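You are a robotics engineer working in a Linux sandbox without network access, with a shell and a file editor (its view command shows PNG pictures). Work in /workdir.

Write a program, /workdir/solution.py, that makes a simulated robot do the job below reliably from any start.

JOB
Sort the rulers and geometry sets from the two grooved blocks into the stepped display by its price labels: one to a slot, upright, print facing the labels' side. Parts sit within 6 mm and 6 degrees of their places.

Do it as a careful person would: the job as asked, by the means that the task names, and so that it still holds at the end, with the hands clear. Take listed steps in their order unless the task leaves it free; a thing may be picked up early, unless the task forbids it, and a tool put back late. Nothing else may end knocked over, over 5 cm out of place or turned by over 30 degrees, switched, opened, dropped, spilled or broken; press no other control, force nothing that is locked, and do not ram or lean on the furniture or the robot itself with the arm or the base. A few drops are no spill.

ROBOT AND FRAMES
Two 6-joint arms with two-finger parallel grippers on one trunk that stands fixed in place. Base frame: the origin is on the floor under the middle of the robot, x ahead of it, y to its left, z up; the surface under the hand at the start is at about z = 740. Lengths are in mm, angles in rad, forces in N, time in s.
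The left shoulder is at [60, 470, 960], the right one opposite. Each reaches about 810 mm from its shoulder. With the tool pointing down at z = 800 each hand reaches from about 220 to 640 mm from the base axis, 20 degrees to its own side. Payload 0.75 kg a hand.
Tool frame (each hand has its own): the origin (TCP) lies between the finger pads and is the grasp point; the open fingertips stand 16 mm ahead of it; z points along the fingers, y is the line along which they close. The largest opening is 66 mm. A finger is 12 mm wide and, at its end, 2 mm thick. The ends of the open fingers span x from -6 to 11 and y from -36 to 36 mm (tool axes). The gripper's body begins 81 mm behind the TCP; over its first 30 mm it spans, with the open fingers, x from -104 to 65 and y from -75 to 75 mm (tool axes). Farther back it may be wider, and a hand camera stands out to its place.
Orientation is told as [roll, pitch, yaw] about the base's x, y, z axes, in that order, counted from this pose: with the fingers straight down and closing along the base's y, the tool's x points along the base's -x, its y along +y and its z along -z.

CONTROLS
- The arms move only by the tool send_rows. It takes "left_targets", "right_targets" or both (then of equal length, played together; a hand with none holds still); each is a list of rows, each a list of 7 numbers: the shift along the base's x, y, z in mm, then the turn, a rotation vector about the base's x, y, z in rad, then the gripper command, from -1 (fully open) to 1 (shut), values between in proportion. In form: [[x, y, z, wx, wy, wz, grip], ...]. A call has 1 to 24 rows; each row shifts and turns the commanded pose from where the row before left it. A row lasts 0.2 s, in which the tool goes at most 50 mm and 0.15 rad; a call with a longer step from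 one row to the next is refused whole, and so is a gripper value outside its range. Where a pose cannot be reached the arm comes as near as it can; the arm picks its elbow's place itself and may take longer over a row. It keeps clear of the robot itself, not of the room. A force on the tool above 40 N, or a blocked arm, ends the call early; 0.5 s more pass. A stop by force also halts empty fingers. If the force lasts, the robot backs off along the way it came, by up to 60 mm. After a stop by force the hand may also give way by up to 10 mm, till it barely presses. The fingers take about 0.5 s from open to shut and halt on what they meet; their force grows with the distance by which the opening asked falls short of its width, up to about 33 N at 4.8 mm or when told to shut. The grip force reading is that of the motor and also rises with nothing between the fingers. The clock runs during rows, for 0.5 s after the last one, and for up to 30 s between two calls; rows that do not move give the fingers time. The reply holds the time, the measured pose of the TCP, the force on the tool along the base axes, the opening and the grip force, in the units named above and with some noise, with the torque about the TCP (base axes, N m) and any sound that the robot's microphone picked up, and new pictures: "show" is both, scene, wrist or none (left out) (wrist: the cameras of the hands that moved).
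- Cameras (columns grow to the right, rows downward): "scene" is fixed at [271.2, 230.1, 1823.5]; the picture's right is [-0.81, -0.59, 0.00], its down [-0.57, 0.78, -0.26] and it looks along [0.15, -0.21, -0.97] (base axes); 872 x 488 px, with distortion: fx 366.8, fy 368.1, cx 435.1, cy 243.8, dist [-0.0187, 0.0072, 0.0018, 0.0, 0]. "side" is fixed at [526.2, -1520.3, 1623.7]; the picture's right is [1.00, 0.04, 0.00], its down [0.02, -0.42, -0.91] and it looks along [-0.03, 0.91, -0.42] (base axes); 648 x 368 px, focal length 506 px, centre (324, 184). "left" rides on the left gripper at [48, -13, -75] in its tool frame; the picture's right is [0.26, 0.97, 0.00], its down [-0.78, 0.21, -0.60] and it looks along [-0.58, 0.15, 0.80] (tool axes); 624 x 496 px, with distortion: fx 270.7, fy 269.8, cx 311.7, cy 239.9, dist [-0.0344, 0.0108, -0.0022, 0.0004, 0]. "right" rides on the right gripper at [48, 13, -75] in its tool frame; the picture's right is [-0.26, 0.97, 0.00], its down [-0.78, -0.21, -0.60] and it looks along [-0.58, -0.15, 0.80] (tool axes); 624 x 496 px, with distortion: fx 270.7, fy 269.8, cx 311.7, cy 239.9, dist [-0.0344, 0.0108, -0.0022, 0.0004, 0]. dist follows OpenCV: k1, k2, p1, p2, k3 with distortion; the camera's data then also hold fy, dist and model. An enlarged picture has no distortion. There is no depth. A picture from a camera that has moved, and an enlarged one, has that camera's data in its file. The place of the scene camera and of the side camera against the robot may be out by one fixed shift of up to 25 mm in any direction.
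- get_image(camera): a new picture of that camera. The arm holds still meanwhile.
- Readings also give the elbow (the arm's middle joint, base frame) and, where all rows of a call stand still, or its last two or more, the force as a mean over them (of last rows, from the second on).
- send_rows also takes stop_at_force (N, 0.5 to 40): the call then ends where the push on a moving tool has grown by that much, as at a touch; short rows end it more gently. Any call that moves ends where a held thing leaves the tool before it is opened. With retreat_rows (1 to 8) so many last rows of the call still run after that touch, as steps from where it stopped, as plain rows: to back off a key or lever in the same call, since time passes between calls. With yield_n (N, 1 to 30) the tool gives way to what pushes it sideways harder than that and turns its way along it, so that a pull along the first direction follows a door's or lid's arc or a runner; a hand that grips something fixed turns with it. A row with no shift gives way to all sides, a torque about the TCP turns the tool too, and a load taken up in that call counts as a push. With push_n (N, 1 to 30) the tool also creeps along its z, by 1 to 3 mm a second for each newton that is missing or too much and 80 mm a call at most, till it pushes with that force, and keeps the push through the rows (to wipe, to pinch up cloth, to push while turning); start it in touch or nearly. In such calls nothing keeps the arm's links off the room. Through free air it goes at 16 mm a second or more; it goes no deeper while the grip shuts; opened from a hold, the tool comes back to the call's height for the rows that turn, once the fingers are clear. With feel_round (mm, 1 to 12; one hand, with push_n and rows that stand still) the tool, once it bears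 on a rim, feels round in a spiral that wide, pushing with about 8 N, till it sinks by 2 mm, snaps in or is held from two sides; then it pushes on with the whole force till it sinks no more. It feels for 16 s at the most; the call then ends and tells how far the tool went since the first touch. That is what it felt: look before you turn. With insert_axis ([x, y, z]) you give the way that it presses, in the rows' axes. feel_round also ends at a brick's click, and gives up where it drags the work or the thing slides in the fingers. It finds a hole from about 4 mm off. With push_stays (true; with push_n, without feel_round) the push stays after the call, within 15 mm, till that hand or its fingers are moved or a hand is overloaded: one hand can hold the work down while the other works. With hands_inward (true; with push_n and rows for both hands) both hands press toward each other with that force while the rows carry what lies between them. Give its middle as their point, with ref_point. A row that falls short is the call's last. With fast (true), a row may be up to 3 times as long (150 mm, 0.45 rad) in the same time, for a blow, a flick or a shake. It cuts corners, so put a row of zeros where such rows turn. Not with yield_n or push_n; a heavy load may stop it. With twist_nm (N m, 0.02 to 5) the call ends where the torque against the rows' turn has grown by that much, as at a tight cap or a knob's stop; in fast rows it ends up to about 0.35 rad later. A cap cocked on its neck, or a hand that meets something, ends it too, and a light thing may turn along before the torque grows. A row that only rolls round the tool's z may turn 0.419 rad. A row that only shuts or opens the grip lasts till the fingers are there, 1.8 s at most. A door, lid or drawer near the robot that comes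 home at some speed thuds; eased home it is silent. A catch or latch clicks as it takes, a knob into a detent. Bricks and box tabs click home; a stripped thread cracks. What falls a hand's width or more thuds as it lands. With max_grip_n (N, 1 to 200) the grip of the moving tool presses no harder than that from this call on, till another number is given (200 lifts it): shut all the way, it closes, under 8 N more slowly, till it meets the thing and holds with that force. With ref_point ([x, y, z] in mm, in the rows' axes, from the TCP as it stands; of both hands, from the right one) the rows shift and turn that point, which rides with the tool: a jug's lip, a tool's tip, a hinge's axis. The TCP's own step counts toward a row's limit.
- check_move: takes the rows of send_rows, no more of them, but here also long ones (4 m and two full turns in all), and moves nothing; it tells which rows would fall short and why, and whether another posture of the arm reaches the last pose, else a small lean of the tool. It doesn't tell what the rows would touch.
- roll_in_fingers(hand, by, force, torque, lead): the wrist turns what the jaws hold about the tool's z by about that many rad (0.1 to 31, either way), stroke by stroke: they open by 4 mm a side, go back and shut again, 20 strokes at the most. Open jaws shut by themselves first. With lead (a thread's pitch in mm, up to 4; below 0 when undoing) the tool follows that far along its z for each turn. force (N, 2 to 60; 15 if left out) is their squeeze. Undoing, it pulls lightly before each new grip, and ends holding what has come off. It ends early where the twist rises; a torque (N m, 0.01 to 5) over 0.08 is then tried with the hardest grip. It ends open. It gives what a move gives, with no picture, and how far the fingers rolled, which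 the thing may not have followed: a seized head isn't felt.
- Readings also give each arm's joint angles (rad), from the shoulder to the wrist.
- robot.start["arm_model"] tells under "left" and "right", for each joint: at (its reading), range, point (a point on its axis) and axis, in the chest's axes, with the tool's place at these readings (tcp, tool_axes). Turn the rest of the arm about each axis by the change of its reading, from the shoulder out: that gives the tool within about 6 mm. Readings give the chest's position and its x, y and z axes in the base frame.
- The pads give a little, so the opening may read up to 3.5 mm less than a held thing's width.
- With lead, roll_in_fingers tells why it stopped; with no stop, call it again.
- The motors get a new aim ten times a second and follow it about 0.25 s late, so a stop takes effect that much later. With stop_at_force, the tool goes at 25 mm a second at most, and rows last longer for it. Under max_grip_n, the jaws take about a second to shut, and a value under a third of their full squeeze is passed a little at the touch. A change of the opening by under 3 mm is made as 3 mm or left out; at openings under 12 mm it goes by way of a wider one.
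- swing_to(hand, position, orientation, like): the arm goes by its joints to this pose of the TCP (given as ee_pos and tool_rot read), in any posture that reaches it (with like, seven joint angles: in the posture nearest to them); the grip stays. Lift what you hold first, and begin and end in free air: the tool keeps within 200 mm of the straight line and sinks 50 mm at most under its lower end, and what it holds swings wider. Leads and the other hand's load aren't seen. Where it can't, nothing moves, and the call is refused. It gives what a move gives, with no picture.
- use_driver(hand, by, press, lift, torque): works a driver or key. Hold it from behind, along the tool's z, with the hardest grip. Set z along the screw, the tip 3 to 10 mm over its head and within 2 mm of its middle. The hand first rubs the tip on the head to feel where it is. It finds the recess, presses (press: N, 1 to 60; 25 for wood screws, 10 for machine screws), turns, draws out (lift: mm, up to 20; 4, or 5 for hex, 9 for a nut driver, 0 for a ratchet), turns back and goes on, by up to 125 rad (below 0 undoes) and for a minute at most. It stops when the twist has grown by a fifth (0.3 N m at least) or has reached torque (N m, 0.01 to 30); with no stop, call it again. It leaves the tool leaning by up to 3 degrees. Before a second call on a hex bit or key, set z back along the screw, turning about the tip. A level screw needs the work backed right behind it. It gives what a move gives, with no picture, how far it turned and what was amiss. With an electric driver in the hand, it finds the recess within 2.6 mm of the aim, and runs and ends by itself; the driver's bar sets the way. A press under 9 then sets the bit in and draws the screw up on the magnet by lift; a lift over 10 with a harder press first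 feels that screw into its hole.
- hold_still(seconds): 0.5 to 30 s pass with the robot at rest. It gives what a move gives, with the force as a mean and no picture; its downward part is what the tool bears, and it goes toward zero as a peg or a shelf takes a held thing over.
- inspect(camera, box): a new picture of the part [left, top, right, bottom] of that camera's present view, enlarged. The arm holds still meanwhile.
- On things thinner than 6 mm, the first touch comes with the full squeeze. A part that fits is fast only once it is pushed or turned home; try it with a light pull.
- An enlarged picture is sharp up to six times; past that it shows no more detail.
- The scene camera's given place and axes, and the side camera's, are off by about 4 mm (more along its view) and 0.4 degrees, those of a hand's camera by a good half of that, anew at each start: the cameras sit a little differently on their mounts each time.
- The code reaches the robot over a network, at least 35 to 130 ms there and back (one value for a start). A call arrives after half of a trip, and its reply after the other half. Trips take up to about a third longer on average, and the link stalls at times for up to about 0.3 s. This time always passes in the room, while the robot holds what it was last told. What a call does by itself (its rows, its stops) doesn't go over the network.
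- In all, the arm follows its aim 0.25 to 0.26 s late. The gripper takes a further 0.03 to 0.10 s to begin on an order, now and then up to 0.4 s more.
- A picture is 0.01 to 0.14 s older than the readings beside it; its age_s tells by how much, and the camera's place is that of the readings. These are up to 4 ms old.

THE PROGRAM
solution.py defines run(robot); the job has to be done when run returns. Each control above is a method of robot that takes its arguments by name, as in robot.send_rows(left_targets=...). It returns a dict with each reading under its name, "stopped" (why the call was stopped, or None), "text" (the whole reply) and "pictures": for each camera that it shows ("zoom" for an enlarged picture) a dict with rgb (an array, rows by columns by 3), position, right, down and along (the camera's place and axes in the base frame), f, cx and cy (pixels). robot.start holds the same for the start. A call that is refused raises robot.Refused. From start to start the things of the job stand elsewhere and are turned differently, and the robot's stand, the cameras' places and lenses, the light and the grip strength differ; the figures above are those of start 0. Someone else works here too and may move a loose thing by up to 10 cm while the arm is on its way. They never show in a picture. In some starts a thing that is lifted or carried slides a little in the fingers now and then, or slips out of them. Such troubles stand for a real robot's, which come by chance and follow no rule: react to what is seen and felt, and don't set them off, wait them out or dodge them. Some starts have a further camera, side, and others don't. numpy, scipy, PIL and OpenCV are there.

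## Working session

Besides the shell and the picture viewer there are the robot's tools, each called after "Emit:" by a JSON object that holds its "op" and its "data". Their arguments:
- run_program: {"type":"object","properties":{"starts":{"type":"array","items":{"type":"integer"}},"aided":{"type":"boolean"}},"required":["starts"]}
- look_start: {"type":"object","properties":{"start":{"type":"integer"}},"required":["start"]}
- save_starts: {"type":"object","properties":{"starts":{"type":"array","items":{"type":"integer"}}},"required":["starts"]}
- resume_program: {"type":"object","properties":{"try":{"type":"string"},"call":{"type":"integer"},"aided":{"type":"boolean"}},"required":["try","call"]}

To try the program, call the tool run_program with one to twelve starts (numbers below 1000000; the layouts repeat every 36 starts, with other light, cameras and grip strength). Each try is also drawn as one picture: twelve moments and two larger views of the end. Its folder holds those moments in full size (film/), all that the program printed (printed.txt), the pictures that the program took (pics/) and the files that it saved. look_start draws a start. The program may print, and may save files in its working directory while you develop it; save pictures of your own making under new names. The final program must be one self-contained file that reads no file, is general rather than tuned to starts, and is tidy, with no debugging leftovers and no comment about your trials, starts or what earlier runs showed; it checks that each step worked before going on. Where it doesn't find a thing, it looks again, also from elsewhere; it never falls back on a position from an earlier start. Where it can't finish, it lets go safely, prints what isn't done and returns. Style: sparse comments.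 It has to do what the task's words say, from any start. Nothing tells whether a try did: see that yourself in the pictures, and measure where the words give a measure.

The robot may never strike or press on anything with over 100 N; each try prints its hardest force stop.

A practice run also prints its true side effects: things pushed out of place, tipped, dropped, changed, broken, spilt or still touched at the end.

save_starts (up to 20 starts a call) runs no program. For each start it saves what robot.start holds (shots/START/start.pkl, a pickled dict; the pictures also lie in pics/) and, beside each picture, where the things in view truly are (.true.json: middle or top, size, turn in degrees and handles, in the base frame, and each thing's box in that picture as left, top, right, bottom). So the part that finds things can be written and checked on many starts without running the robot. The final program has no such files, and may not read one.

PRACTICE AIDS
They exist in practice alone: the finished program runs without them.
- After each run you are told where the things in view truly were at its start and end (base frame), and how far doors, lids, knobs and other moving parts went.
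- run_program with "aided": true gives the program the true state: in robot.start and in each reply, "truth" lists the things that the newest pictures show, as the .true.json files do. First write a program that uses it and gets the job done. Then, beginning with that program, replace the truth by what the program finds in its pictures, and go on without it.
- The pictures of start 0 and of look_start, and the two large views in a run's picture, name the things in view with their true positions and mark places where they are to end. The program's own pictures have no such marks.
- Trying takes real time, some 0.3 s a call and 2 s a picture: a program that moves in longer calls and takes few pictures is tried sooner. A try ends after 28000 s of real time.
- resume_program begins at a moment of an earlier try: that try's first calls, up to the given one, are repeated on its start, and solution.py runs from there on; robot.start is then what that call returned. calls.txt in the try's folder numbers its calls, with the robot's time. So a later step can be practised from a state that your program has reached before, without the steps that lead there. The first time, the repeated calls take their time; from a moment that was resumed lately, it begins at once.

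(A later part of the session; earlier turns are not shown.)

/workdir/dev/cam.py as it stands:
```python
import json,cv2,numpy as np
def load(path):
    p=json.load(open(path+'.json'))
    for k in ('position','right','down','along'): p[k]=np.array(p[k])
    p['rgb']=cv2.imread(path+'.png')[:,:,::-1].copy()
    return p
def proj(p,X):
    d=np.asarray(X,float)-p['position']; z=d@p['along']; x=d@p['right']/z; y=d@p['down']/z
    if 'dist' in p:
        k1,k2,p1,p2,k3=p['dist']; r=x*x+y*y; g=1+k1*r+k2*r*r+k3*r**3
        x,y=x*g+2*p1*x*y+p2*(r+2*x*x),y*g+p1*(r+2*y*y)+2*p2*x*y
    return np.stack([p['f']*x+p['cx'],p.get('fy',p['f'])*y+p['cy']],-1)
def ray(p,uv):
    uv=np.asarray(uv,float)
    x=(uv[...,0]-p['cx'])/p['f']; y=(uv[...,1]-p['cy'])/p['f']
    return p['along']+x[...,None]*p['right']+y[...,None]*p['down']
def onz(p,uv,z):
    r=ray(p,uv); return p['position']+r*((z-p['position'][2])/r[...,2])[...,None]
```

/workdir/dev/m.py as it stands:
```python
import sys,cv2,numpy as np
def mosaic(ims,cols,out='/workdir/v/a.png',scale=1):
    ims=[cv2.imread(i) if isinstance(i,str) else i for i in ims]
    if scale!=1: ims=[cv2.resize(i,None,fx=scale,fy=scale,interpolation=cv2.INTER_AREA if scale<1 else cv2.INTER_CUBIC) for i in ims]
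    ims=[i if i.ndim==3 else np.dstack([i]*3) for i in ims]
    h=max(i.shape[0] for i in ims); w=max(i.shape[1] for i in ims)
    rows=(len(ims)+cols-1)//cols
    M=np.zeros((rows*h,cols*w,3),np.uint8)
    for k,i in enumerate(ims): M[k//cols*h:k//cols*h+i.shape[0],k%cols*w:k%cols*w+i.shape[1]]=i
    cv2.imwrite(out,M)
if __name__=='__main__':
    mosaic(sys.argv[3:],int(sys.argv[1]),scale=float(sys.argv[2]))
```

```bash
cd /workdir/dev; cat p7_look.py
```

```text
# ---------------------------------------------------------------- looking

CAMERAS = ('scene', *HANDS)
FAINT, PLAIN = 0.06, 0.09
POOR_FIT, SURE_FIT = 0.2, 0.42


def corners(T, half):
    return apply(T, np.array(list(itertools.product((-1, 1), repeat=3))) * half)


def face_points(kind, T, margin=0.0):
    width, _, height = SIZES[kind]
    return apply(T, [[x * (width / 2 + margin), 0, z] for x in (-1, 0, 1)
                     for z in np.linspace(-margin, height + margin, 8)])


def apart(sights, taken, most):
    return np.min([np.full(len(sights), most)] + [np.linalg.norm(sights - s, axis=1) for s in taken], 0)


class Eyes:
    """Takes pictures and keeps the world's things and the calibration up to date with them."""

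    def __init__(self, world):
        self.world, self.robot, self.calibration = world, world.robot, world.calibration
        self.lenses = {name: View(world.robot.start['pictures'][name]) for name in CAMERAS}

    def imagined(self, camera, T=None):
        """The view of a camera without a picture; of a hand's camera also with the tool at T."""
        world, view = self.world, copy.copy(self.lenses[camera])
        bodies = [world.body(hand, T if hand == camera else None, bare=True) for hand in HANDS]
        if camera in HANDS:
            q = world.arms[camera].q if T is None else self.calibration.readings_for(camera, T)
            view.given = forward(camera, q) @ CAMERA_MOUNT[camera]
        view.T = self.calibration.camera(camera, view.given)
        view.balls = tuple(np.concatenate(part) for part in zip(*bodies))
        return view

    def photograph(self, camera, points=None):
        """A picture, enlarged on these points where that pays."""
        whole = self.imagined(camera)
        low, high = np.zeros(2), whole.size
        if points is not None:
            pixels = whole.project(points)
            size = whole.size * np.clip(((np.ptp(pixels, axis=0) + 12) / whole.size).max(), 1 / 5, 1)
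            low = np.clip((pixels.min(0) + pixels.max(0) - size) / 2, 0, whole.size - size)
            high = low + size
        if high[0] - low[0] > 0.85 * whole.size[0]:
            picture = self.robot.get_image(camera=camera)['pictures'][camera]
        else:
            picture = self.robot.inspect(camera=camera, box=[int(v) for v in (*low, *high)])['pictures']['zoom']
        view = View(picture, whole.balls)
        view.camera, view.T = camera, self.calibration.camera(camera, view.given)
        return view

    def match(self, view, thing):
        """Finds a thing in a view near where it is expected, and learns from that."""
        view.T = self.calibration.camera(view.camera, view.given)
        doubt, T = self.calibration.doubt(view.camera, view.given, thing), self.world.frame(thing)
        covariance = locate_camera(view, shape_of(thing), T, np.clip(3 * doubt, 6, 90), self.world.screens())
        seen = inverse(T) @ view.T
        matched = covariance is not None and self.calibration.update(view.camera, view.given, thing, seen, covariance)
        view.T = self.world.frame(thing) @ seen if matched else self.calibration.camera(view.camera, view.given)
        log('match', view.camera, thing, matched, round(doubt, 1), getattr(view, 'share', None))
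        return matched

    def observe(self, camera, thing):
        margin = min(3 * self.calibration.doubt(camera, self.imagined(camera).given, thing), 60)
        half = np.r_[np.abs(footprint(shape_of(thing), np.eye(4))[0, :2]), 45]
        return self.match(self.photograph(camera, corners(self.world.frame(thing) @ pose(45 * UP), half + margin)), thing)

    def edge_count(self, view, thing):
        return len(visible_edges(view, shape_of(thing), self.world.frame(thing), self.world.screens())[0])

    def confirm(self, thing, first):
        """Checks, with the cameras as they stand, that a thing is still in its place."""
        cameras = [c for c in sorted(CAMERAS, key=lambda c: c != first) if self.edge_count(self.imagined(c), thing) > 85]
        log('confirm', thing, cameras)
        if cameras and not any(self.observe(camera, thing) for camera in cameras):
            raise Moved(thing)

    def viewpoints(self, hand, target, distances, elevations, count=1500, coming=(), lifts=(0.15, 0.45)):
        """Free tool poses from which the hand's camera shows the target, and how far the arm is from them."""
        rng = self.world.rng
        around, up = rng.uniform(0, 2 * np.pi, count), rng.uniform(*elevations, count)
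        ways = np.c_[np.cos(up) * np.cos(around), np.cos(up) * np.sin(around), np.sin(up)]
        T = looking(hand, target + ways * rng.uniform(*distances, (count, 1)), target,
                    rng.normal(size=count) * 1.2, rng.uniform(*lifts, count))
        q, ok = posture(hand, T)
        ok &= strain(q) < 0.6
        if ok.any():
            ok[ok] = self.world.space(hand, coming).clearance(q[ok]) > 38
        return T[ok], np.linalg.norm((q[ok] - self.world.arms[hand].posture) * LEVER, axis=1)

    def go_to_best(self, hand, poses, scores):
        return any(self.world.try_go(hand, poses[k]) for k in np.argsort(-np.array(scores))[:4])

    def overviews(self, targets):
        """Whole pictures: from the fixed camera first, then from the free hands, held high."""
        yield self.photograph('scene')
        for target in targets:
            hand = HANDS[int(target[1] < 0)]
            hand = OTHER[hand] if self.world.held(hand) else hand
            poses, travel = self.viewpoints(hand, np.array(target), (480, 620), (0.8, 1.4))
            if self.go_to_best(hand, poses, -travel):
                yield self.photograph(hand)
                self.world.park(hand)

    def map_table(self):
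        """Finds the display, the blocks and the sign; gives the things that the fixed camera shows well."""
        world, display, blocks = self.world, None, []
        world.sign = None
        self.calibration.reset()
        for hand, arm in world.arms.items():
            if arm.T[2, 3] < 1095:
                rise = shifted(arm.T, np.linspace(0, 1105 - arm.T[2, 3], 12)[:, None] * UP)
                arm.follow(posture(hand, rise)[0])
        for hand in HANDS:
            world.park(hand)
        for view in self.overviews([(500, y, TABLE) for y in (50, 350, -300, -50, 450, -400)]):
            display = search_display(view, 15.0) if display is None else display
            blocks += [T for T in search_blocks(view, 15.0) if all(gap(T, other)[0] > 150 for other in blocks)]
            if display is not None and len(blocks) > 1:
                break
        else:
            raise Trouble('the display and the two blocks were not found')
        for thing, T in zip(THINGS, [display] + sorted(blocks[:2], key=lambda T: -T[1, 3])):
            self.calibration.put(thing, T, 20)
        shown = [thing for thing in THINGS if self.observe('scene', thing)]
        world.sign = sign_box(search_sign(self.photograph('scene'), display), display)
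        world.left_wall = max(600, world.frame('left block')[1, 3] + 235)
        return shown

    def calibrate(self, hand, thing='display', enough=1.6, most=9):
        """Looks at a thing from postures in which it is least well known."""
        for _ in range(most):
            poses, travel = self.viewpoints(hand, apply(self.world.frame(thing), 60 * UP), (230, 460), (0.45, 1.45))
            views = [self.imagined(hand, T) for T in poses[:60]]
            doubt = np.array([self.calibration.doubt(hand, view.given, thing) for view in views])
            counts = np.array([self.edge_count(view, thing) for view in views])
            log('calibrate', hand, len(poses), doubt.max(initial=0).round(1))
            if doubt.max(initial=0) < enough:
                return
            score = np.log(np.minimum(doubt, 10)) + np.minimum(counts, 300) / 150 - travel[:60] / 1500
            if self.go_to_best(hand, poses, score):
                self.observe(hand, thing)

    def relocate(self, thing, reach):
        """Finds a thing that has moved."""
        world, T = self.world, self.world.frame(thing)
        for view in self.overviews([T[:3, 3]] * 3):
            found = seek_thing(view, shape_of(thing), T, reach, world.screens(lambda item: item.holder == thing))
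            if found is not None:
                break
        else:
            raise Trouble(f'the {thing} was not found again')
        log('RELOCATED', thing, step_between(T, found) * [1, 1, 1, 57.3, 57.3, 57.3])
        self.calibration.put(thing, found, 4)
        self.match(view, thing)
        hand = HANDS[int(found[1, 3] < 0)]
        self.calibrate(OTHER[hand] if world.held(hand) else hand, thing, 1.8, 3)

    def study(self, hand, thing, count, survey):
        """Adds pictures of a block to its survey, from sides as far apart as can be had."""
        frame, outline = self.world.frame(thing), corners(*self.world.bound(thing))
        target = apply(frame, 135 * UP)
        for _ in range(count):
            poses, travel = self.viewpoints(hand, target, (300, 650), (0.05, 0.95), 4000)
            sights = unit((poses @ CAMERA_MOUNT[hand])[:, :3, 3] - target)
            scores = 3 * apart(sights, survey.sights, 0.7) + 2 * np.minimum(np.abs(sights @ frame[:3, 1]), 0.75)
            best = np.argsort(travel / 3000 - scores)[:40]
            shown = np.array([self.imagined(hand, T).sees(outline, [self.world.sign]).mean() for T in poses[best]])
            if self.go_to_best(hand, poses[best], scores[best] - travel[best] / 3000 + 3 * shown):
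                view = self.photograph(hand, outline)
                if not self.match(view, thing):
                    self.confirm(thing, 'scene')
                survey.add(view, self.world.frame(thing))

    def survey(self):
        """Finds the items that stand in the blocks: as many of each kind as still have a slot."""
        world = self.world
        world.items = [item for item in world.items if item.holder not in BLOCKS]
        surveys = {block: Survey() for block in BLOCKS}
        for block in BLOCKS:
            view = self.photograph('scene', corners(*world.bound(block)))
            if self.match(view, block):
                surveys[block].add(view, world.frame(block))
        for own in (6, 3, 3):
            for hand in HANDS:
                self.study(hand, hand + ' block', own, surveys[hand + ' block'])
                self.study(hand, OTHER[hand] + ' block', 2, surveys[OTHER[hand] + ' block'])
                world.park(hand)
            found, wanted = [], world.missing_kinds()
            for score, kind, local, block in sorted(((*f, block) for block in BLOCKS for f in surveys[block].findings()),
                                                    key=lambda f: -f[0]):
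                log('finding', block, kind, round(score, 2), local[:3, 3], local[1, 1:3])
                if kind in wanted and score > FAINT:
                    wanted.remove(kind)
                    found.append((score, Item(kind, block, local)))
            if not wanted and all(score > PLAIN for score, _ in found):
                break
        world.items += [item for _, item in found]
        world.stale = False

    def before(self, item):
        """What may hide an item."""
        return self.world.screens(lambda other: other is not item) + self.world.solids()

    def face(self, hand, item, taken=(), coming=()):
        """Brings a hand's camera before an item's face, away from the sights already taken; gives the sight."""
        world, T = self.world, self.world.pose(item)
        points = face_points(item.kind, T)
        middle, others = points.mean(0), self.before(item)
        poses, travel = self.viewpoints(hand, middle, (190, 560), (-0.3, 1.2), 6000, coming, (0.25, 0.5))
        sights = (poses @ CAMERA_MOUNT[hand])[:, :3, 3] - middle
        far, sights = np.linalg.norm(sights, axis=1), unit(sights)
        scores = 4 * np.minimum(np.abs(sights @ T[:3, 1]), 0.9) + 4 * apart(sights, taken, 0.45) - travel / 3500 - far / 1000
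        best = np.argsort(-scores)[:100]
        for k in best:
            view = self.imagined(hand, poses[k])
            scores[k] += 5 * view.sees(points, others).mean()
            scores[k] -= hidden_by_boxes(view.eye, 1.5 * points - 0.5 * view.eye, others[:len(world.items) - 1]).mean()
            scores[k] += 0.7 * min(self.edge_count(view, 'display'), 140) / 140 if len(coming) else 0
        if not self.go_to_best(hand, poses[best], scores[best]):
            return None
        sight = unit(self.imagined(hand).eye - middle)
        log('face', hand, len(poses), round(sight @ T[:3, 1], 2), round(self.imagined(hand).sees(points, others).mean(), 2))
        return sight

    def portrait(self, camera, item, margin=20.0):
        return self.photograph(camera, face_points(item.kind, self.world.pose(item), margin))

    def refit(self, item, facing=False, swings=(0.0,)):
        """Corrects a held item's place in the fingers by one picture; gives the fit and how far the foot moved."""
        wide, before = len(swings) > 1, self.world.pose(item)
        view = self.photograph(OTHER[item.holder]) if wide else self.portrait(OTHER[item.holder], item)
        pivot = apply(inverse(item.local), PAD) * [1, 0, 1]

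        def best_fit(T, pivot):
            return max((fit_print(view, item.kind, T @ pose(pivot, about(1, swing)) @ pose(-pivot), pivot,
                                  self.before(item), 40 if wide else 16) for swing in swings), key=lambda f: f[1])

        T, score = best_fit(before, pivot)
        if facing:
            mirrored, rival = best_fit(turned_over(before), pivot * [-1, 1, 1])
            log('facing', round(score, 2), round(rival, 2), round(item.trust, 2))
            item.trust += score - rival if max(score, rival) > POOR_FIT else 0
            if item.trust < 0:
                T, score, item.trust = mirrored, rival, -item.trust
        log('refit', item.kind, round(score, 2), (inverse(before) @ T)[[0, 2], 3], round(57.3 * gap(before, T)[1], 1))
        if score > POOR_FIT:
            item.local = inverse(self.world.frame(item.holder)) @ T
        dev_truth(self.world, item)
        return score, gap(before, T)[0]

    def examine(self, item):
        """Finds how an item that is held up in free air sits in the fingers, and which way it faces."""
        taken, best = [], 0.0
        for k in range(5):
            taken += [sight for sight in [self.face(OTHER[item.holder], item, taken)] if sight is not None]
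            swings = np.arange(-5, 6) * 0.55 if k > 1 and best < POOR_FIT else (0.0,)
            score, moved = self.refit(item, item.trust < 0.12, swings)
            best = max(best, score)
            if item.trust > 0.06 and (score > SURE_FIT or (score > POOR_FIT and moved < 4)):
                return
        if best < POOR_FIT and self.world.arms[item.holder].opening < THINNEST:
            raise Dropped(f'the {item.kind} is not in the {item.holder} hand')

    def watch(self, item, thing, coming):
        """Sets the free hand to watch an item that hangs over a thing, and checks the places of both."""
        watcher, taken = OTHER[item.holder], []
        for _ in range(3):
            taken += [sight for sight in [self.face(watcher, item, taken, coming)] if sight is not None]
            self.confirm(thing, watcher)
            score, moved = self.refit(item)
            if score > SURE_FIT or (score > POOR_FIT and moved < 5):
                return

    def stands(self, item, watcher):
        """Checks that an item stands where it was put."""
        T, taken = self.world.pose(item), []
        for _ in range(3):
            seen, score = fit_print(self.portrait(watcher, item), item.kind, T, np.zeros(3), self.before(item), 8, 0.06)
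            log('stands', round(score, 2), (inverse(T) @ seen)[[0, 2], 3], round(57.3 * gap(seen, T)[1], 1))
            if score > 0.8 * POOR_FIT and gap(seen, T)[0] < 7:
                return True
            taken += [sight for sight in [self.face(watcher, item, taken)] if sight is not None]
        return False
```

```bash
cd /workdir/dev; cat p2_vision.py; cat lib.py; cat pm.sh; ls
```

```text
# ---------------------------------------------------------------- pictures


class View:
    """A picture with its camera; T may be corrected, `given` stays as reported."""

    def __init__(self, picture, balls=None):
        self.rgb = np.asarray(picture['rgb'], np.float32)
        self.given = pose(picture['position'], Rotation.from_matrix(
            np.array([picture['right'], picture['down'], picture['along']]).T).as_matrix())
        self.T = self.given
        self.f = np.array([picture['f'], picture.get('fy', picture['f'])])
        self.centre = np.array([picture['cx'], picture['cy']])
        self.dist = picture.get('dist')
        self.size = np.array(self.rgb.shape[1::-1])
        self.balls = balls
        self.grey = self.rgb.mean(2)
        self.wood = np.maximum(self.rgb[..., 0] - 0.7 * self.rgb[..., 2], 0)

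    @property
    def eye(self):
        return self.T[:3, 3]

    def project(self, points, T=None):
        T = self.T if T is None else T
        c = (np.asarray(points, float) - T[:3, 3]) @ T[:3, :3]
        p = np.clip(c[..., :2] / np.maximum(c[..., 2:], 1.0), -3, 3)
        if self.dist is not None:
            k1, k2, p1, p2, _ = self.dist
            x, y = p[..., 0], p[..., 1]
            r = x * x + y * y
            p = p * (1 + k1 * r + k2 * r * r)[..., None] + np.stack(
                [2 * p1 * x * y + p2 * (r + 2 * x * x), p1 * (r + 2 * y * y) + 2 * p2 * x * y], -1)
        return p * self.f + self.centre

    def scale(self, points):
        """Pixels to the millimetre at these points."""
        return self.f[0] / np.maximum((points - self.eye) @ self.T[:3, 2], 20)

    def inside(self, pixels, rim=3):
        return ((pixels >= rim) & (pixels <= self.size - 1 - rim)).all(-1)

    def sees(self, points, boxes=()):
        seen = self.inside(self.project(points)) & ~hidden_by_boxes(self.eye, points, boxes)
        return seen if self.balls is None else seen & ~hidden_by_balls(self.eye, points, *self.balls)

    def flat(self, image, T, xs, ys):
        """The plane z = 0 of the frame T as a picture, and where it was in view."""
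        x, y = np.meshgrid(xs, ys)
        pixels = self.project(apply(T, np.dstack([x, y, 0 * x])))
        return sample(image, pixels), self.inside(pixels, 0)


def sample(image, pixels):
    p = pixels.astype(np.float32).reshape(-1, pixels.shape[-2], 2)
    out = [cv2.remap(image, p[k:k + 30000], None, cv2.INTER_LINEAR, borderMode=cv2.BORDER_REPLICATE)
           for k in range(0, len(p), 30000)]
    return np.concatenate(out).reshape(pixels.shape[:-1] + image.shape[2:])


def blur(image, sigma):
    return cv2.GaussianBlur(image, (0, 0), sigma)


def hidden_by_boxes(eye, points, boxes):
    hidden = np.zeros(len(points), bool)
    for T, half in boxes:
        into = inverse(T)
        a = apply(into, eye)
        d = apply(into, points) - a + 1e-9
        t0, t1 = (-half - a) / d, (half - a) / d
        enter, leave = np.minimum(t0, t1).max(1), np.maximum(t0, t1).min(1)
        hidden |= (enter < leave) & (leave > 0) & (enter < 1 - 3 / np.linalg.norm(d, axis=1))
    return hidden


def hidden_by_balls(eye, points, centres, radii):
    d, c = points - eye, centres - eye
    length = np.linalg.norm(d, axis=1)[:, None]
    along = np.clip((d / length) @ c.T, 0, length)
    away = (c * c).sum(1)
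    miss = away - 2 * along * ((d / length) @ c.T) + along ** 2
    return ((miss < radii ** 2) & (away > (radii + 3) ** 2)).any(1)


# ---------------------------------------------------------------- the display and the blocks


def edge_points(a, b, bright, face, spacing):
    """Rows of: point, way to the brighter side, way along, a face that has to be in view."""
    a, b = np.array(a, float), np.array(b, float)
    n = max(2, int(np.linalg.norm(b - a) / spacing))
    return [[*(a + (b - a) * (k + 0.5) / n), *bright, *unit(b - a), *face] for k in range(n)]


def opening_points(x, y, z, length, width, spacing):
    rows = []
    for s in (-1, 1):
        rows += edge_points([x - length + 2, y + s * width, z], [x + length - 2, y + s * width, z],
                            [0, s, 0], UP, spacing)
        rows += edge_points([x + s * length, y - width / 2, z], [x + s * length, y + width / 2, z],
                            [s, 0, 0], UP, width / 3.1)
    return rows


def display_edges():
    (length, depth), rows = DISPLAY_HALF, []
    for slot in SLOTS:
        rows += opening_points(*slot_mouth(slot), *COLUMNS[slot[0]][1:], 7)
    for y, z in zip(STEP_Y, STEP_Z):
        for s in (-1, 1):
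            rows += edge_points([s * length, y - 17, z], [s * length, y + 17, z], [-s, 0, 0], UP, 8)
        rows += edge_points([-length, y - 21, z], [length, y - 21, z], [0, 1, 0], UP if y < -50 else [0, -1, 0], 24)
    return np.array(rows + edge_points([-length, depth, z], [length, depth, z], [0, -1, 0], UP, 16))


def block_edges():
    (a, b), rows = BLOCK_HALF, []
    for y in GROOVE_Y:
        rows += opening_points(0, y, BLOCK_TOP, *GROOVE_HALF, 9)
    for s in (-1, 1):
        rows += edge_points([-a, s * b, BLOCK_TOP], [a, s * b, BLOCK_TOP], [0, -s, 0], [0, -s, 0], 8)
        rows += edge_points([s * a, -b, BLOCK_TOP], [s * a, b, BLOCK_TOP], [-s, 0, 0], [-s, 0, 0], 8)
        rows += edge_points([-a, s * b, 0], [a, s * b, 0], UP, [0, s, 0], 16)
        rows += edge_points([s * a, -b, 0], [s * a, b, 0], UP, [s, 0, 0], 16)
    return np.array(rows)


EDGES = {'display': display_edges(), 'block': block_edges()}
# The share of the edges in view that has to fit, after a narrow search and after a wide one.
LEAST_SHARE = {'display': (0.45, 0.76), 'block': (0.33, 0.42)}


def solid_boxes(shape, T):
    return display_boxes(T) if shape == 'display' else [block_box(T)]


def visible_edges(view, shape, T, boxes=()):
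    rows = EDGES[shape]
    points = apply(T, rows[:, :3])
    bright, along, face = (rows[:, k:k + 3] @ T[:3, :3].T for k in (3, 6, 9))
    seen = (((view.eye - points) * face).sum(1) > 0) & view.sees(points, [*solid_boxes(shape, T), *boxes])
    return points[seen], bright[seen], along[seen]


def edge_image(view, shape):
    return view.grey if shape == 'display' else view.wood


def contrast(view, shape, points, bright, shifts, rolls=(0.0,)):
    """How well the edges fit when shifted (in the room) and rolled about the line of sight."""
    middle = points.mean(0)
    image = np.log(blur(edge_image(view, shape), max(0.7, view.scale(middle))) + 12)
    moves = view.project(middle + shifts) - view.project(middle)
    scores = []
    for roll in rolls:
        R = turn(unit(middle - view.eye) * roll)
        light, dark = (sample(image, view.project((points + s * bright - middle) @ R.T + middle) + moves[:, None])
                       for s in (3, -3))
        scores.append(np.clip(light - dark, -0.5, 0.5).mean(1))
    return np.array(scores)


def grid(reach, step, a, b):
    s = np.arange(-reach, reach + step / 2, step)
    return (s[:, None, None] * a + s[None, :, None] * b).reshape(-1, 3)


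def find_edges(view, shape, points, bright, along, reach):
    at = view.project(points)
    tangent = unit(view.project(points + along) - at + 1e-9)
    normal = tangent[:, ::-1] * [1, -1]
    normal *= np.sign(((view.project(points + bright) - at) * normal).sum(1))[:, None]
    span = np.maximum(reach * view.scale(points), 2.0)
    t = np.linspace(-1, 1, 33)
    pixels = at[:, None] + (span[:, None] * t)[..., None] * normal[:, None]
    image = blur(edge_image(view, shape), 0.7)
    profile = sum(sample(image, pixels + k * tangent[:, None]) for k in (-1, 0, 1)) / 3
    slope = gaussian_filter1d(profile, 1.5, axis=1, order=1, mode='nearest') * 16 / span[:, None]
    k = np.clip((slope * (1 - 0.35 * t * t)).argmax(1), 1, len(t) - 2)
    a, b, c = (slope[np.arange(len(k)), k + j] for j in (-1, 0, 1))
    offset = (t[k] + np.clip(0.5 * (a - c) / np.minimum(a - 2 * b + c, -1e-6), -1, 1) / 16) * span
    good = (b > 1.5 + 0.025 * profile.max(1)) & (np.abs(t[k]) < 0.9) & view.inside(pixels, 1).all(1)
    return at + offset[:, None] * normal, normal, good


def robust_fit(residuals, x, spread, scale, rounds=4):
    """Gauss-Newton with Cauchy weights and a prior about zero; gives x and its covariance."""
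    prior = np.diag(1 / np.asarray(spread, float) ** 2)
    for _ in range(rounds):
        r = residuals(x)
        J = np.stack([(residuals(x + d) - r) / d.sum() for d in np.diag(np.asarray(spread) * 1e-4)], 1)
        w = 1 / (scale ** 2 + r ** 2)
        H = J.T @ (J * w[:, None]) + prior
        x = x - np.linalg.solve(H, J.T @ (w * r) + prior @ x)
    return x, np.linalg.inv(H)


def fit_edges(view, shape, T, placing, x, spread, boxes=(), reaches=(4, 2.5, 2, 2)):
    """Fits x, where placing(x) moves the thing as the camera sees it; gives x, covariance, share and count."""
    # The last unknown is how many pixels bright faces spill over their edges.
    x, spread = np.r_[x, 0], np.r_[spread, 0.3]
    for reach in reaches:
        points, bright, along = visible_edges(view, shape, placing(x[:-1]) @ T, boxes)
        if len(points) < 25:
            return x[:-1], None, 0.0, 0
        found, normal, good = find_edges(view, shape, points, bright, along, reach)
        before, scale = apply(inverse(placing(x[:-1])), points)[good], view.scale(points)[good]

        def residuals(y):
            return (((view.project(apply(placing(y[:-1]), before)) - found[good]) * normal[good]).sum(1) - y[-1]) / scale

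        x, covariance = robust_fit(residuals, x, spread, reach / 4, 3)
    count = int((np.abs(residuals(x)) < np.maximum(0.7, 0.6 / scale)).sum())
    return x[:-1], covariance[:-1, :-1], count / len(points), count


def locate_camera(view, shape, T, reach=30.0, boxes=()):
    """Corrects view.T by a thing whose pose is known; gives the covariance of the correction, or None."""
    points, bright, _ = visible_edges(view, shape, T, boxes)
    if len(points) < 40:
        return None
    middle, start, wide = points.mean(0), view.T, bool(reach > 20)
    sight = unit(middle - view.eye)
    across = unit(np.cross(sight, start[:3, 1]))
    shifts = grid(reach, 2.5 if wide else 2.0, across, np.cross(sight, across))
    rolls = np.arange(-3, 4) * 0.03 * min(1.0, reach / 40)
    keep = slice(None, None, 1 + len(points) // 220)
    score = contrast(view, shape, points[keep], bright[keep], shifts, rolls)
    score -= 0.02 * (shifts ** 2).sum(1) / reach ** 2
    fits = []
    # The rows of slots look alike, so a wide search weighs several peaks.
    for _ in range(4 if wide else 1):
        r, s = np.unravel_index(score.argmax(), score.shape)
        score[:, np.linalg.norm(shifts - shifts[s], axis=1) < 14] = -1
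        swing = turn(np.cross(sight, shifts[s]) / np.linalg.norm(middle - view.eye)) @ turn(sight * rolls[r])
        first = np.r_[0, 0, 0, turn_vector(start[:3, :3].T @ swing.T @ start[:3, :3])]
        fits.append(fit_edges(view, shape, T, lambda y: start @ inverse(nudged(start, y)), first,
                              [5, 5, 5, 0.04, 0.04, 0.04], boxes, (6, 4, 2.5, 2, 2)[not wide:]))
    x, covariance, share, count = max(fits, key=lambda f: f[2] * f[3])
    view.share = share, count
    if share < LEAST_SHARE[shape][wide] or count < 45:
        return None
    view.T = nudged(start, x)
    return covariance


def likeliest_shift(view, shape, points, bright, reach, rolls):
    shifts, keep = grid(reach, 2.0, *np.eye(3)[:2]), slice(None, None, 1 + len(points) // 220)
    score = contrast(view, shape, points[keep], bright[keep], shifts, rolls)
    r, s = np.unravel_index(score.argmax(), score.shape)
    return score.max(), shifts[s], rolls[r]


def locate_thing(view, shape, T, reach=12.0, boxes=(), lift=1.0):
    """Corrects the pose of a thing on the table; gives it with the count and the share of edges that fit."""
    points, bright, _ = visible_edges(view, shape, T, boxes)
    if len(points) < 40:
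        return T, 0, 0.0
    _, shift, roll = likeliest_shift(view, shape, points, bright, reach, np.arange(-2, 3) * 0.025)
    middle = points.mean(0)

    def placing(y):
        return pose(middle + y[:3], about(2, y[3])) @ pose(-middle)

    x, _, share, count = fit_edges(view, shape, T, placing, np.r_[shift[:2], 0, -roll], [30, 30, lift, 0.2], boxes)
    return placing(x) @ T, count, share


def seek_thing(view, shape, T, reach, riders):
    """Looks for a thing that may have been moved, with the boxes that ride on it; gives its pose or None."""
    guesses = []
    for shift, yaw in itertools.product(grid(reach, 45.0, *np.eye(3)[:2]), np.arange(-5, 6) * reach / 900):
        guess = shifted(T @ pose(R=about(2, yaw)), shift)
        boxes = [(guess @ inverse(T) @ B, half) for B, half in riders]
        points, bright, _ = visible_edges(view, shape, guess, boxes)
        if len(points) > 60:
            score, shift, _ = likeliest_shift(view, shape, points, bright, 24, np.array([-0.025, 0.025]))
            guesses.append((score, shifted(guess, shift), [(shifted(B, shift), half) for B, half in boxes]))
    fits = [locate_thing(view, shape, guess, 6, boxes) for _, guess, boxes in sorted(guesses, key=lambda g: -g[0])[:8]]
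    T, count, share = max(fits, key=lambda f: f[1] * f[2], default=(T, 0, 0))
    return T if count > 50 and share > LEAST_SHARE[shape][1] else None


TABLE_X, TABLE_Y = np.arange(150.0, 900, 2), np.arange(-640.0, 760, 2)


def search_display(view, lift=1.0):
    """Looks for the display anywhere on the table, by its dark slots."""
    level = TABLE + np.mean(STEP_Z)
    image, seen = view.flat(view.grey, pose([0, 0, level]), TABLE_X, TABLE_Y)
    closed = cv2.morphologyEx(blur(image, 0.6), cv2.MORPH_CLOSE, np.ones((7, 7), np.uint8))
    dark = (image < 0.65 * closed) & (closed > 0.45 * np.percentile(closed[seen], 99)) & seen
    guesses = []
    for outline in cv2.findContours(dark.astype(np.uint8), cv2.RETR_LIST, cv2.CHAIN_APPROX_NONE)[0]:
        (u, v), sides, angle = cv2.minAreaRect(outline)
        if not (14 < max(sides) < 56 and min(sides) < 7):
            continue
        yaw = np.radians(angle) + (sides[0] < sides[1]) * np.pi / 2
        ray = np.array([TABLE_X[0] + 2 * u, TABLE_Y[0] + 2 * v, level]) - view.eye
        for slot, flip in itertools.product(SLOTS, (0, np.pi)):
            if abs(max(sides) - COLUMNS[slot[0]][1]) < 9:
                mouth = slot_mouth(slot)
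                centre = view.eye + ray * (TABLE + mouth[2] - view.eye[2]) / ray[2] - about(2, yaw + flip) @ mouth
                guesses.append(on_table(*centre[:2], yaw + flip))
    if not guesses:
        return None
    spots = np.array([slot_mouth(s) + [k * COLUMNS[s[0]][1], 0, 0] for s in SLOTS for k in (-0.6, 0, 0.6)])
    pixels = np.round((apply(np.array(guesses), spots) - view.eye)
                      * ((level - view.eye[2]) / (TABLE + spots[:, 2:] - view.eye[2])) + view.eye)[..., :2]
    votes = sample(blur(dark.astype(np.float32), 1.5), (pixels - [TABLE_X[0], TABLE_Y[0]]) / 2).sum(1)
    fits = [locate_thing(view, 'display', guesses[k], 6, lift=lift) for k in np.argsort(-votes)[:6]]
    T, count, share = max(fits, key=lambda f: f[1])
    return T if count > 90 and share > 0.55 else None


def search_blocks(view, lift=1.0):
    """Looks for the wooden blocks anywhere on the table; the better fits come first."""
    image, seen = view.flat(view.rgb, pose([0, 0, TABLE + BLOCK_TOP]), TABLE_X[::2], TABLE_Y[::2])
    wood = np.clip((image[..., 0] - image[..., 2]) / (image[..., 0] + 25) * 5 - 0.4, 0, 1) * seen
    wood = cv2.copyMakeBorder(wood.astype(np.float32), 40, 40, 40, 40, cv2.BORDER_REPLICATE)
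    x, y = np.meshgrid(*[np.arange(-160.0, 161, 4)] * 2)
    yaws, maps = np.radians(np.arange(0, 90, 4)), []
    for yaw in yaws:
        out = np.maximum(np.abs(x * np.cos(yaw) + y * np.sin(yaw)), np.abs(y * np.cos(yaw) - x * np.sin(yaw)))
        pattern = (out < 97) / (out < 97).sum() - 0.8 * ((out > 108) & (out < 125)) / ((out > 108) & (out < 125)).sum()
        maps.append(cv2.matchTemplate(wood, pattern.astype(np.float32), cv2.TM_CCORR))
    maps, found = np.array(maps), []
    for _ in range(4):
        k, v, u = np.unravel_index(maps.argmax(), maps.shape)
        if maps[k, v, u] < 0.15:
            break
        fits = [locate_thing(view, 'block', on_table(TABLE_X[2 * u], TABLE_Y[2 * v], yaws[k] + extra), 30, lift=lift)
                for extra in (-0.1, 0, 0.1, np.pi / 2 - 0.1, np.pi / 2, np.pi / 2 + 0.1)]
        T, count, share = max(fits, key=lambda f: f[1])
        if count > 50 and share > 0.35:
            found.append((count, T))
        maps[:, max(v - 42, 0):v + 42, max(u - 42, 0):u + 42] = -1
    return [T for _, T in sorted(found, key=lambda f: -f[0])]


def search_sign(view, display):
    """The foot of the leaning sign behind the display, or None."""
    rows = np.array(edge_points([0, -SIGN_HALF, 0], [0, SIGN_HALF, 0], [1, 0, 0], UP, 14)
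                    + edge_points([0, -SIGN_HALF, 0], [45, -SIGN_HALF, 150], [0, 1, 0], UP, 10)
                    + edge_points([0, SIGN_HALF, 0], [45, SIGN_HALF, 150], [0, -1, 0], UP, 10))
    far = footprint('display', display)[:, 0].max()
    shifts, best = grid(170, 5.0, [0.7, 0, 0], [0, 1, 0]), (0.3, None)
    for yaw in np.arange(-0.3, 0.31, 0.04):
        T = on_table(max(far, 600) + 110, display[1, 3], yaw)
        points, bright = apply(T, rows[:, :3]) + shifts[:, None], 7 * rows[:, 3:6] @ T[:3, :3].T
        light, dark = (np.log(sample(view.grey, view.project(points + s * bright)) + 12) for s in (1, -1))
        score = np.clip(light - dark, -0.5, 0.5)
        score = np.min([part.mean(1) for part in np.split(score, [30, 45], 1)], 0) / 2 + score.mean(1) / 2
        if score.max() > best[0]:
            best = score.max(), shifted(T, shifts[score.argmax()])
    return best[1]


import glob,os,json,pickle,time,sys,traceback
_src=''.join(open(f).read() for f in sorted(glob.glob('/workdir/dev/p[0-9]_*.py')))
open('/tmp/all_src.py','w').write(_src) if not os.path.exists('/tmp/all_src.py') or open('/tmp/all_src.py').read()!=_src else 0
exec(compile(_src,'/tmp/all_src.py','exec'))
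from m import mosaic
from cam import load
np.set_printoptions(suppress=True,precision=2,linewidth=160)
def truth(s): return json.load(open(f'/workdir/shots/{s}/pics/000_scene.true.json'))['things']
def true_display(s):
    D=[t for t in truth(s) if t['name']=='stepped display'][0]; return on_table(*D['centre'][:2],np.radians(D['yaw']))
def true_blocks(s):
    from fitblock import blockpose
    return [on_table(*c,y) for c,y in (blockpose(s,1),blockpose(s,-1))]
def true_item(x):
    R=about(2,np.radians(x['yaw']))@about(0,np.radians(x['tilt']-90))
    return pose(np.array(x['centre'])-R[:,2]*SIZES[x['name']][2]/2,R)
def true_items(s): return [(x['name'],true_item(x)) for x in truth(s) if x['name'] in SIZES]
ARR={'left block':[('l',20.5,3,1),('s',50.3,2,1),('v',-60,3,1),('l',-54.5,2,-1),('s',-49.8,0,1),('v',45.2,0,-1),('g',30,1,1)],
     'right block':[('l',-61.3,3,1),('s',-55,2,1),('l',55.2,2,1),('s',50,0,-1),('v',-40,0,1),('g',34.7,3,1),('g',-25,1,-1)]}
KN={k[0]:k for k in SIZES}
def known_items(name,flip=False):
    out=[]
    for k,x,g,f in ARR[name]:
        lean=np.radians(2.4 if k=='g' else 4.6); R=about(0,-lean)@about(2,0 if f>0 else np.pi)
        T=pose([x,GROOVE_Y[g]-(1.0 if k=='g' else 1.5),9],R)
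        out.append(Item(KN[k],name,pose(R=about(2,np.pi))@T if flip else T))
    return out
class Dummy:
    def __init__(s,n): s.start=pickle.load(open(f'/workdir/shots/{n}/start.pkl','rb'))
def true_world(n,robot=None):
    w=World(robot or Dummy(n)); C=w.calibration
    for name,T in zip(THINGS,[true_display(n)]+true_blocks(n)): C.put(name,T,1)
    w.items=known_items('left block')+known_items('right block'); w.stale=False
    w.sign=sign_box(pickle.load(open('/workdir/dev/signs.pkl','rb'))[n],w.frame('display')); w.left_wall=max(600,w.frame('left block')[1,3]+235)
    return w
def gname(k):
    h,g=HOLDS[k]; G=GRASPS['long ruler'][g]; return f"{h[0].upper()}{np.degrees(np.arctan2(-G[0,2],-G[2,2])):.0f}/{(G[:3,:3]@PAD+G[:3,3])[2]-236:.0f}{'f' if g%2 else ''}"
LOG={'f':None,'rec':None}
def log(*a):
    if LOG['f'] is None: return
    r=LOG['rec']
    with np.printoptions(precision=1): print(r.n if r else '',*a,file=LOG['f'],flush=True)
def begin(robot):
    from rec import Rec
    r=Rec(robot); LOG.update(f=open('log.txt','w'),rec=r); return r
# dev: record every view with the state of the world
VIEWS=[]
def state(w): return dict(things={n:w.frame(n) for n in THINGS},tools={h:w.frame(h) for h in HANDS},items=[(i.kind,i.holder,w.pose(i),i.slot) for i in w.items],fixed=w.fixed_boxes() if w.sign is not None else [])
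def dump(kind,view,w,**k):
    if LOG['f'] is None: return
    with open('views.pkl','ab') as f: pickle.dump(dict(what=kind,n=LOG['rec'].n,pic=LOG.get('pic',-1),camera=view.camera,T=view.T,given=view.given,balls=view.balls,**state(w),**k),f)
if 'Eyes' in globals():
    _ph,_ma=Eyes.photograph,Eyes.match
    def _photograph(s,*a,**k):
        v=_ph(s,*a,**k); LOG['pic']=v.pic=LOG.get('pic',-1)+1; dump('photo',v,s.world,caller=sys._getframe(1).f_code.co_name+'/'+sys._getframe(2).f_code.co_name); return v
    def _match(s,v,thing,*a,**k):
        r=_ma(s,v,thing,*a,**k); dump('match',v,s.world,thing=thing,ok=r,of=v.pic); return r
    Eyes.photograph,Eyes.match=_photograph,_match
def picture(f):
    j=json.load(open(f[:-4]+'.json')); j=j.get('camera',j) if isinstance(j.get('camera'),dict) else j
    return j
def pic_files(folder): return sorted(glob.glob(folder+'/pics/*.png'),key=lambda f:int(os.path.basename(f).split('_')[0]))
def run_pics(folder): return [f[:-4] for f in pic_files(folder) if not os.path.basename(f).startswith('000_')]
class Replay:
    class Refused(Exception): pass
    def __init__(s,folder):
        from rec import calls
        s.C=calls(folder); s.k=0; s.P=run_pics(folder); s.start=dict(s.C[0][3],pictures={c:load(f'{folder}/pics/000_{c}') for c in ('scene','left','right')})
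    def __getattr__(s,name):
        def g(**kw):
            s.k+=1
            if s.k>=len(s.C): raise EOFError
            n,nm,k,r,dt,note=s.C[s.k]; assert nm==name,(s.k,nm,name); r=dict(r)
            if name in('get_image','inspect'): r['pictures']={'zoom' if name=='inspect' else kw['camera']:load(s.P.pop(0))}
            return r
        return g
def views(folder):
    """dumped records; each with its View (.T as estimated)"""
    f=open(folder+'/views.pkl','rb'); P=run_pics(folder); out=[]
    while True:
        try: d=pickle.load(f)
        except Exception: break
        if d['what']=='photo': d['file']=P[d['pic']]; d['ok']=None; out.append(d)
        elif d['what']=='match': out[d['of']].update({k:v for k,v in d.items() if k not in('what','n','pic')})
    return out
def view_of(d):
    v=View(load(d['file']),d['balls']); v.T=d['T']; v.camera=d['camera']; return v
_FIRST={}
def dev_first(*k):
    _FIRST[k]=_FIRST.get(k,0)+1; return _FIRST[k]<=1
def dev_truth(w,item):
    t=getattr(LOG['rec'],'truth',None)
    if not t: return
    t=t['things'] if isinstance(t,dict) else t
    c=apply(w.pose(item),[0,0,SIZES[item.kind][2]/2]); k=[x for x in t if x['name']==item.kind]
    if k:
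        x=min(k,key=lambda x:np.linalg.norm(c-x['centre'])); log('truth',item.kind,(np.array(x['centre'])-c)@w.pose(item)[:3,:3],x['yaw'],x['tilt'],{a:b for a,b in x.items() if a not in('name','centre','size','yaw','tilt','box')})
#!/bin/bash
# mock runs on two cores
cd /workdir/dev; printf '%s\n' "$@" | OMP_NUM_THREADS=1 OPENBLAS_NUM_THREADS=1 xargs -P2 -n1 python mock.py 2>&1
__pycache__
at2.py
atlas.py
base0.py
cam.py
ed.py
fitblock.py
fitgeo.py
lib.py
ls.sh
m.py
mock.py
mock0.py
ov.py
p1_geom.py
p2_vision.py
p3_print.py
p4_motion.py
p5_world.py
p6_plan.py
p7_look.py
p8_job.py
pm.sh
reach.py
rec.py
replay.py
signs.pkl
stub_job.txt
t1.py
t10.py
t11.py
t12.py
t13.py
t14.py
t15.py
t16.py
t2.py
t20.py
t21.py
t22.py
t23.py
t24.py
t25.py
t26.py
t27.py
t28.py
t29.py
t3.py
t30.py
t31.py
t32.py
t33.py
t34.py
t35.py
t36.py
t37.py
t38.py
t4.py
t5.py
t6.py
t7.py
t8.py
t9.py
```

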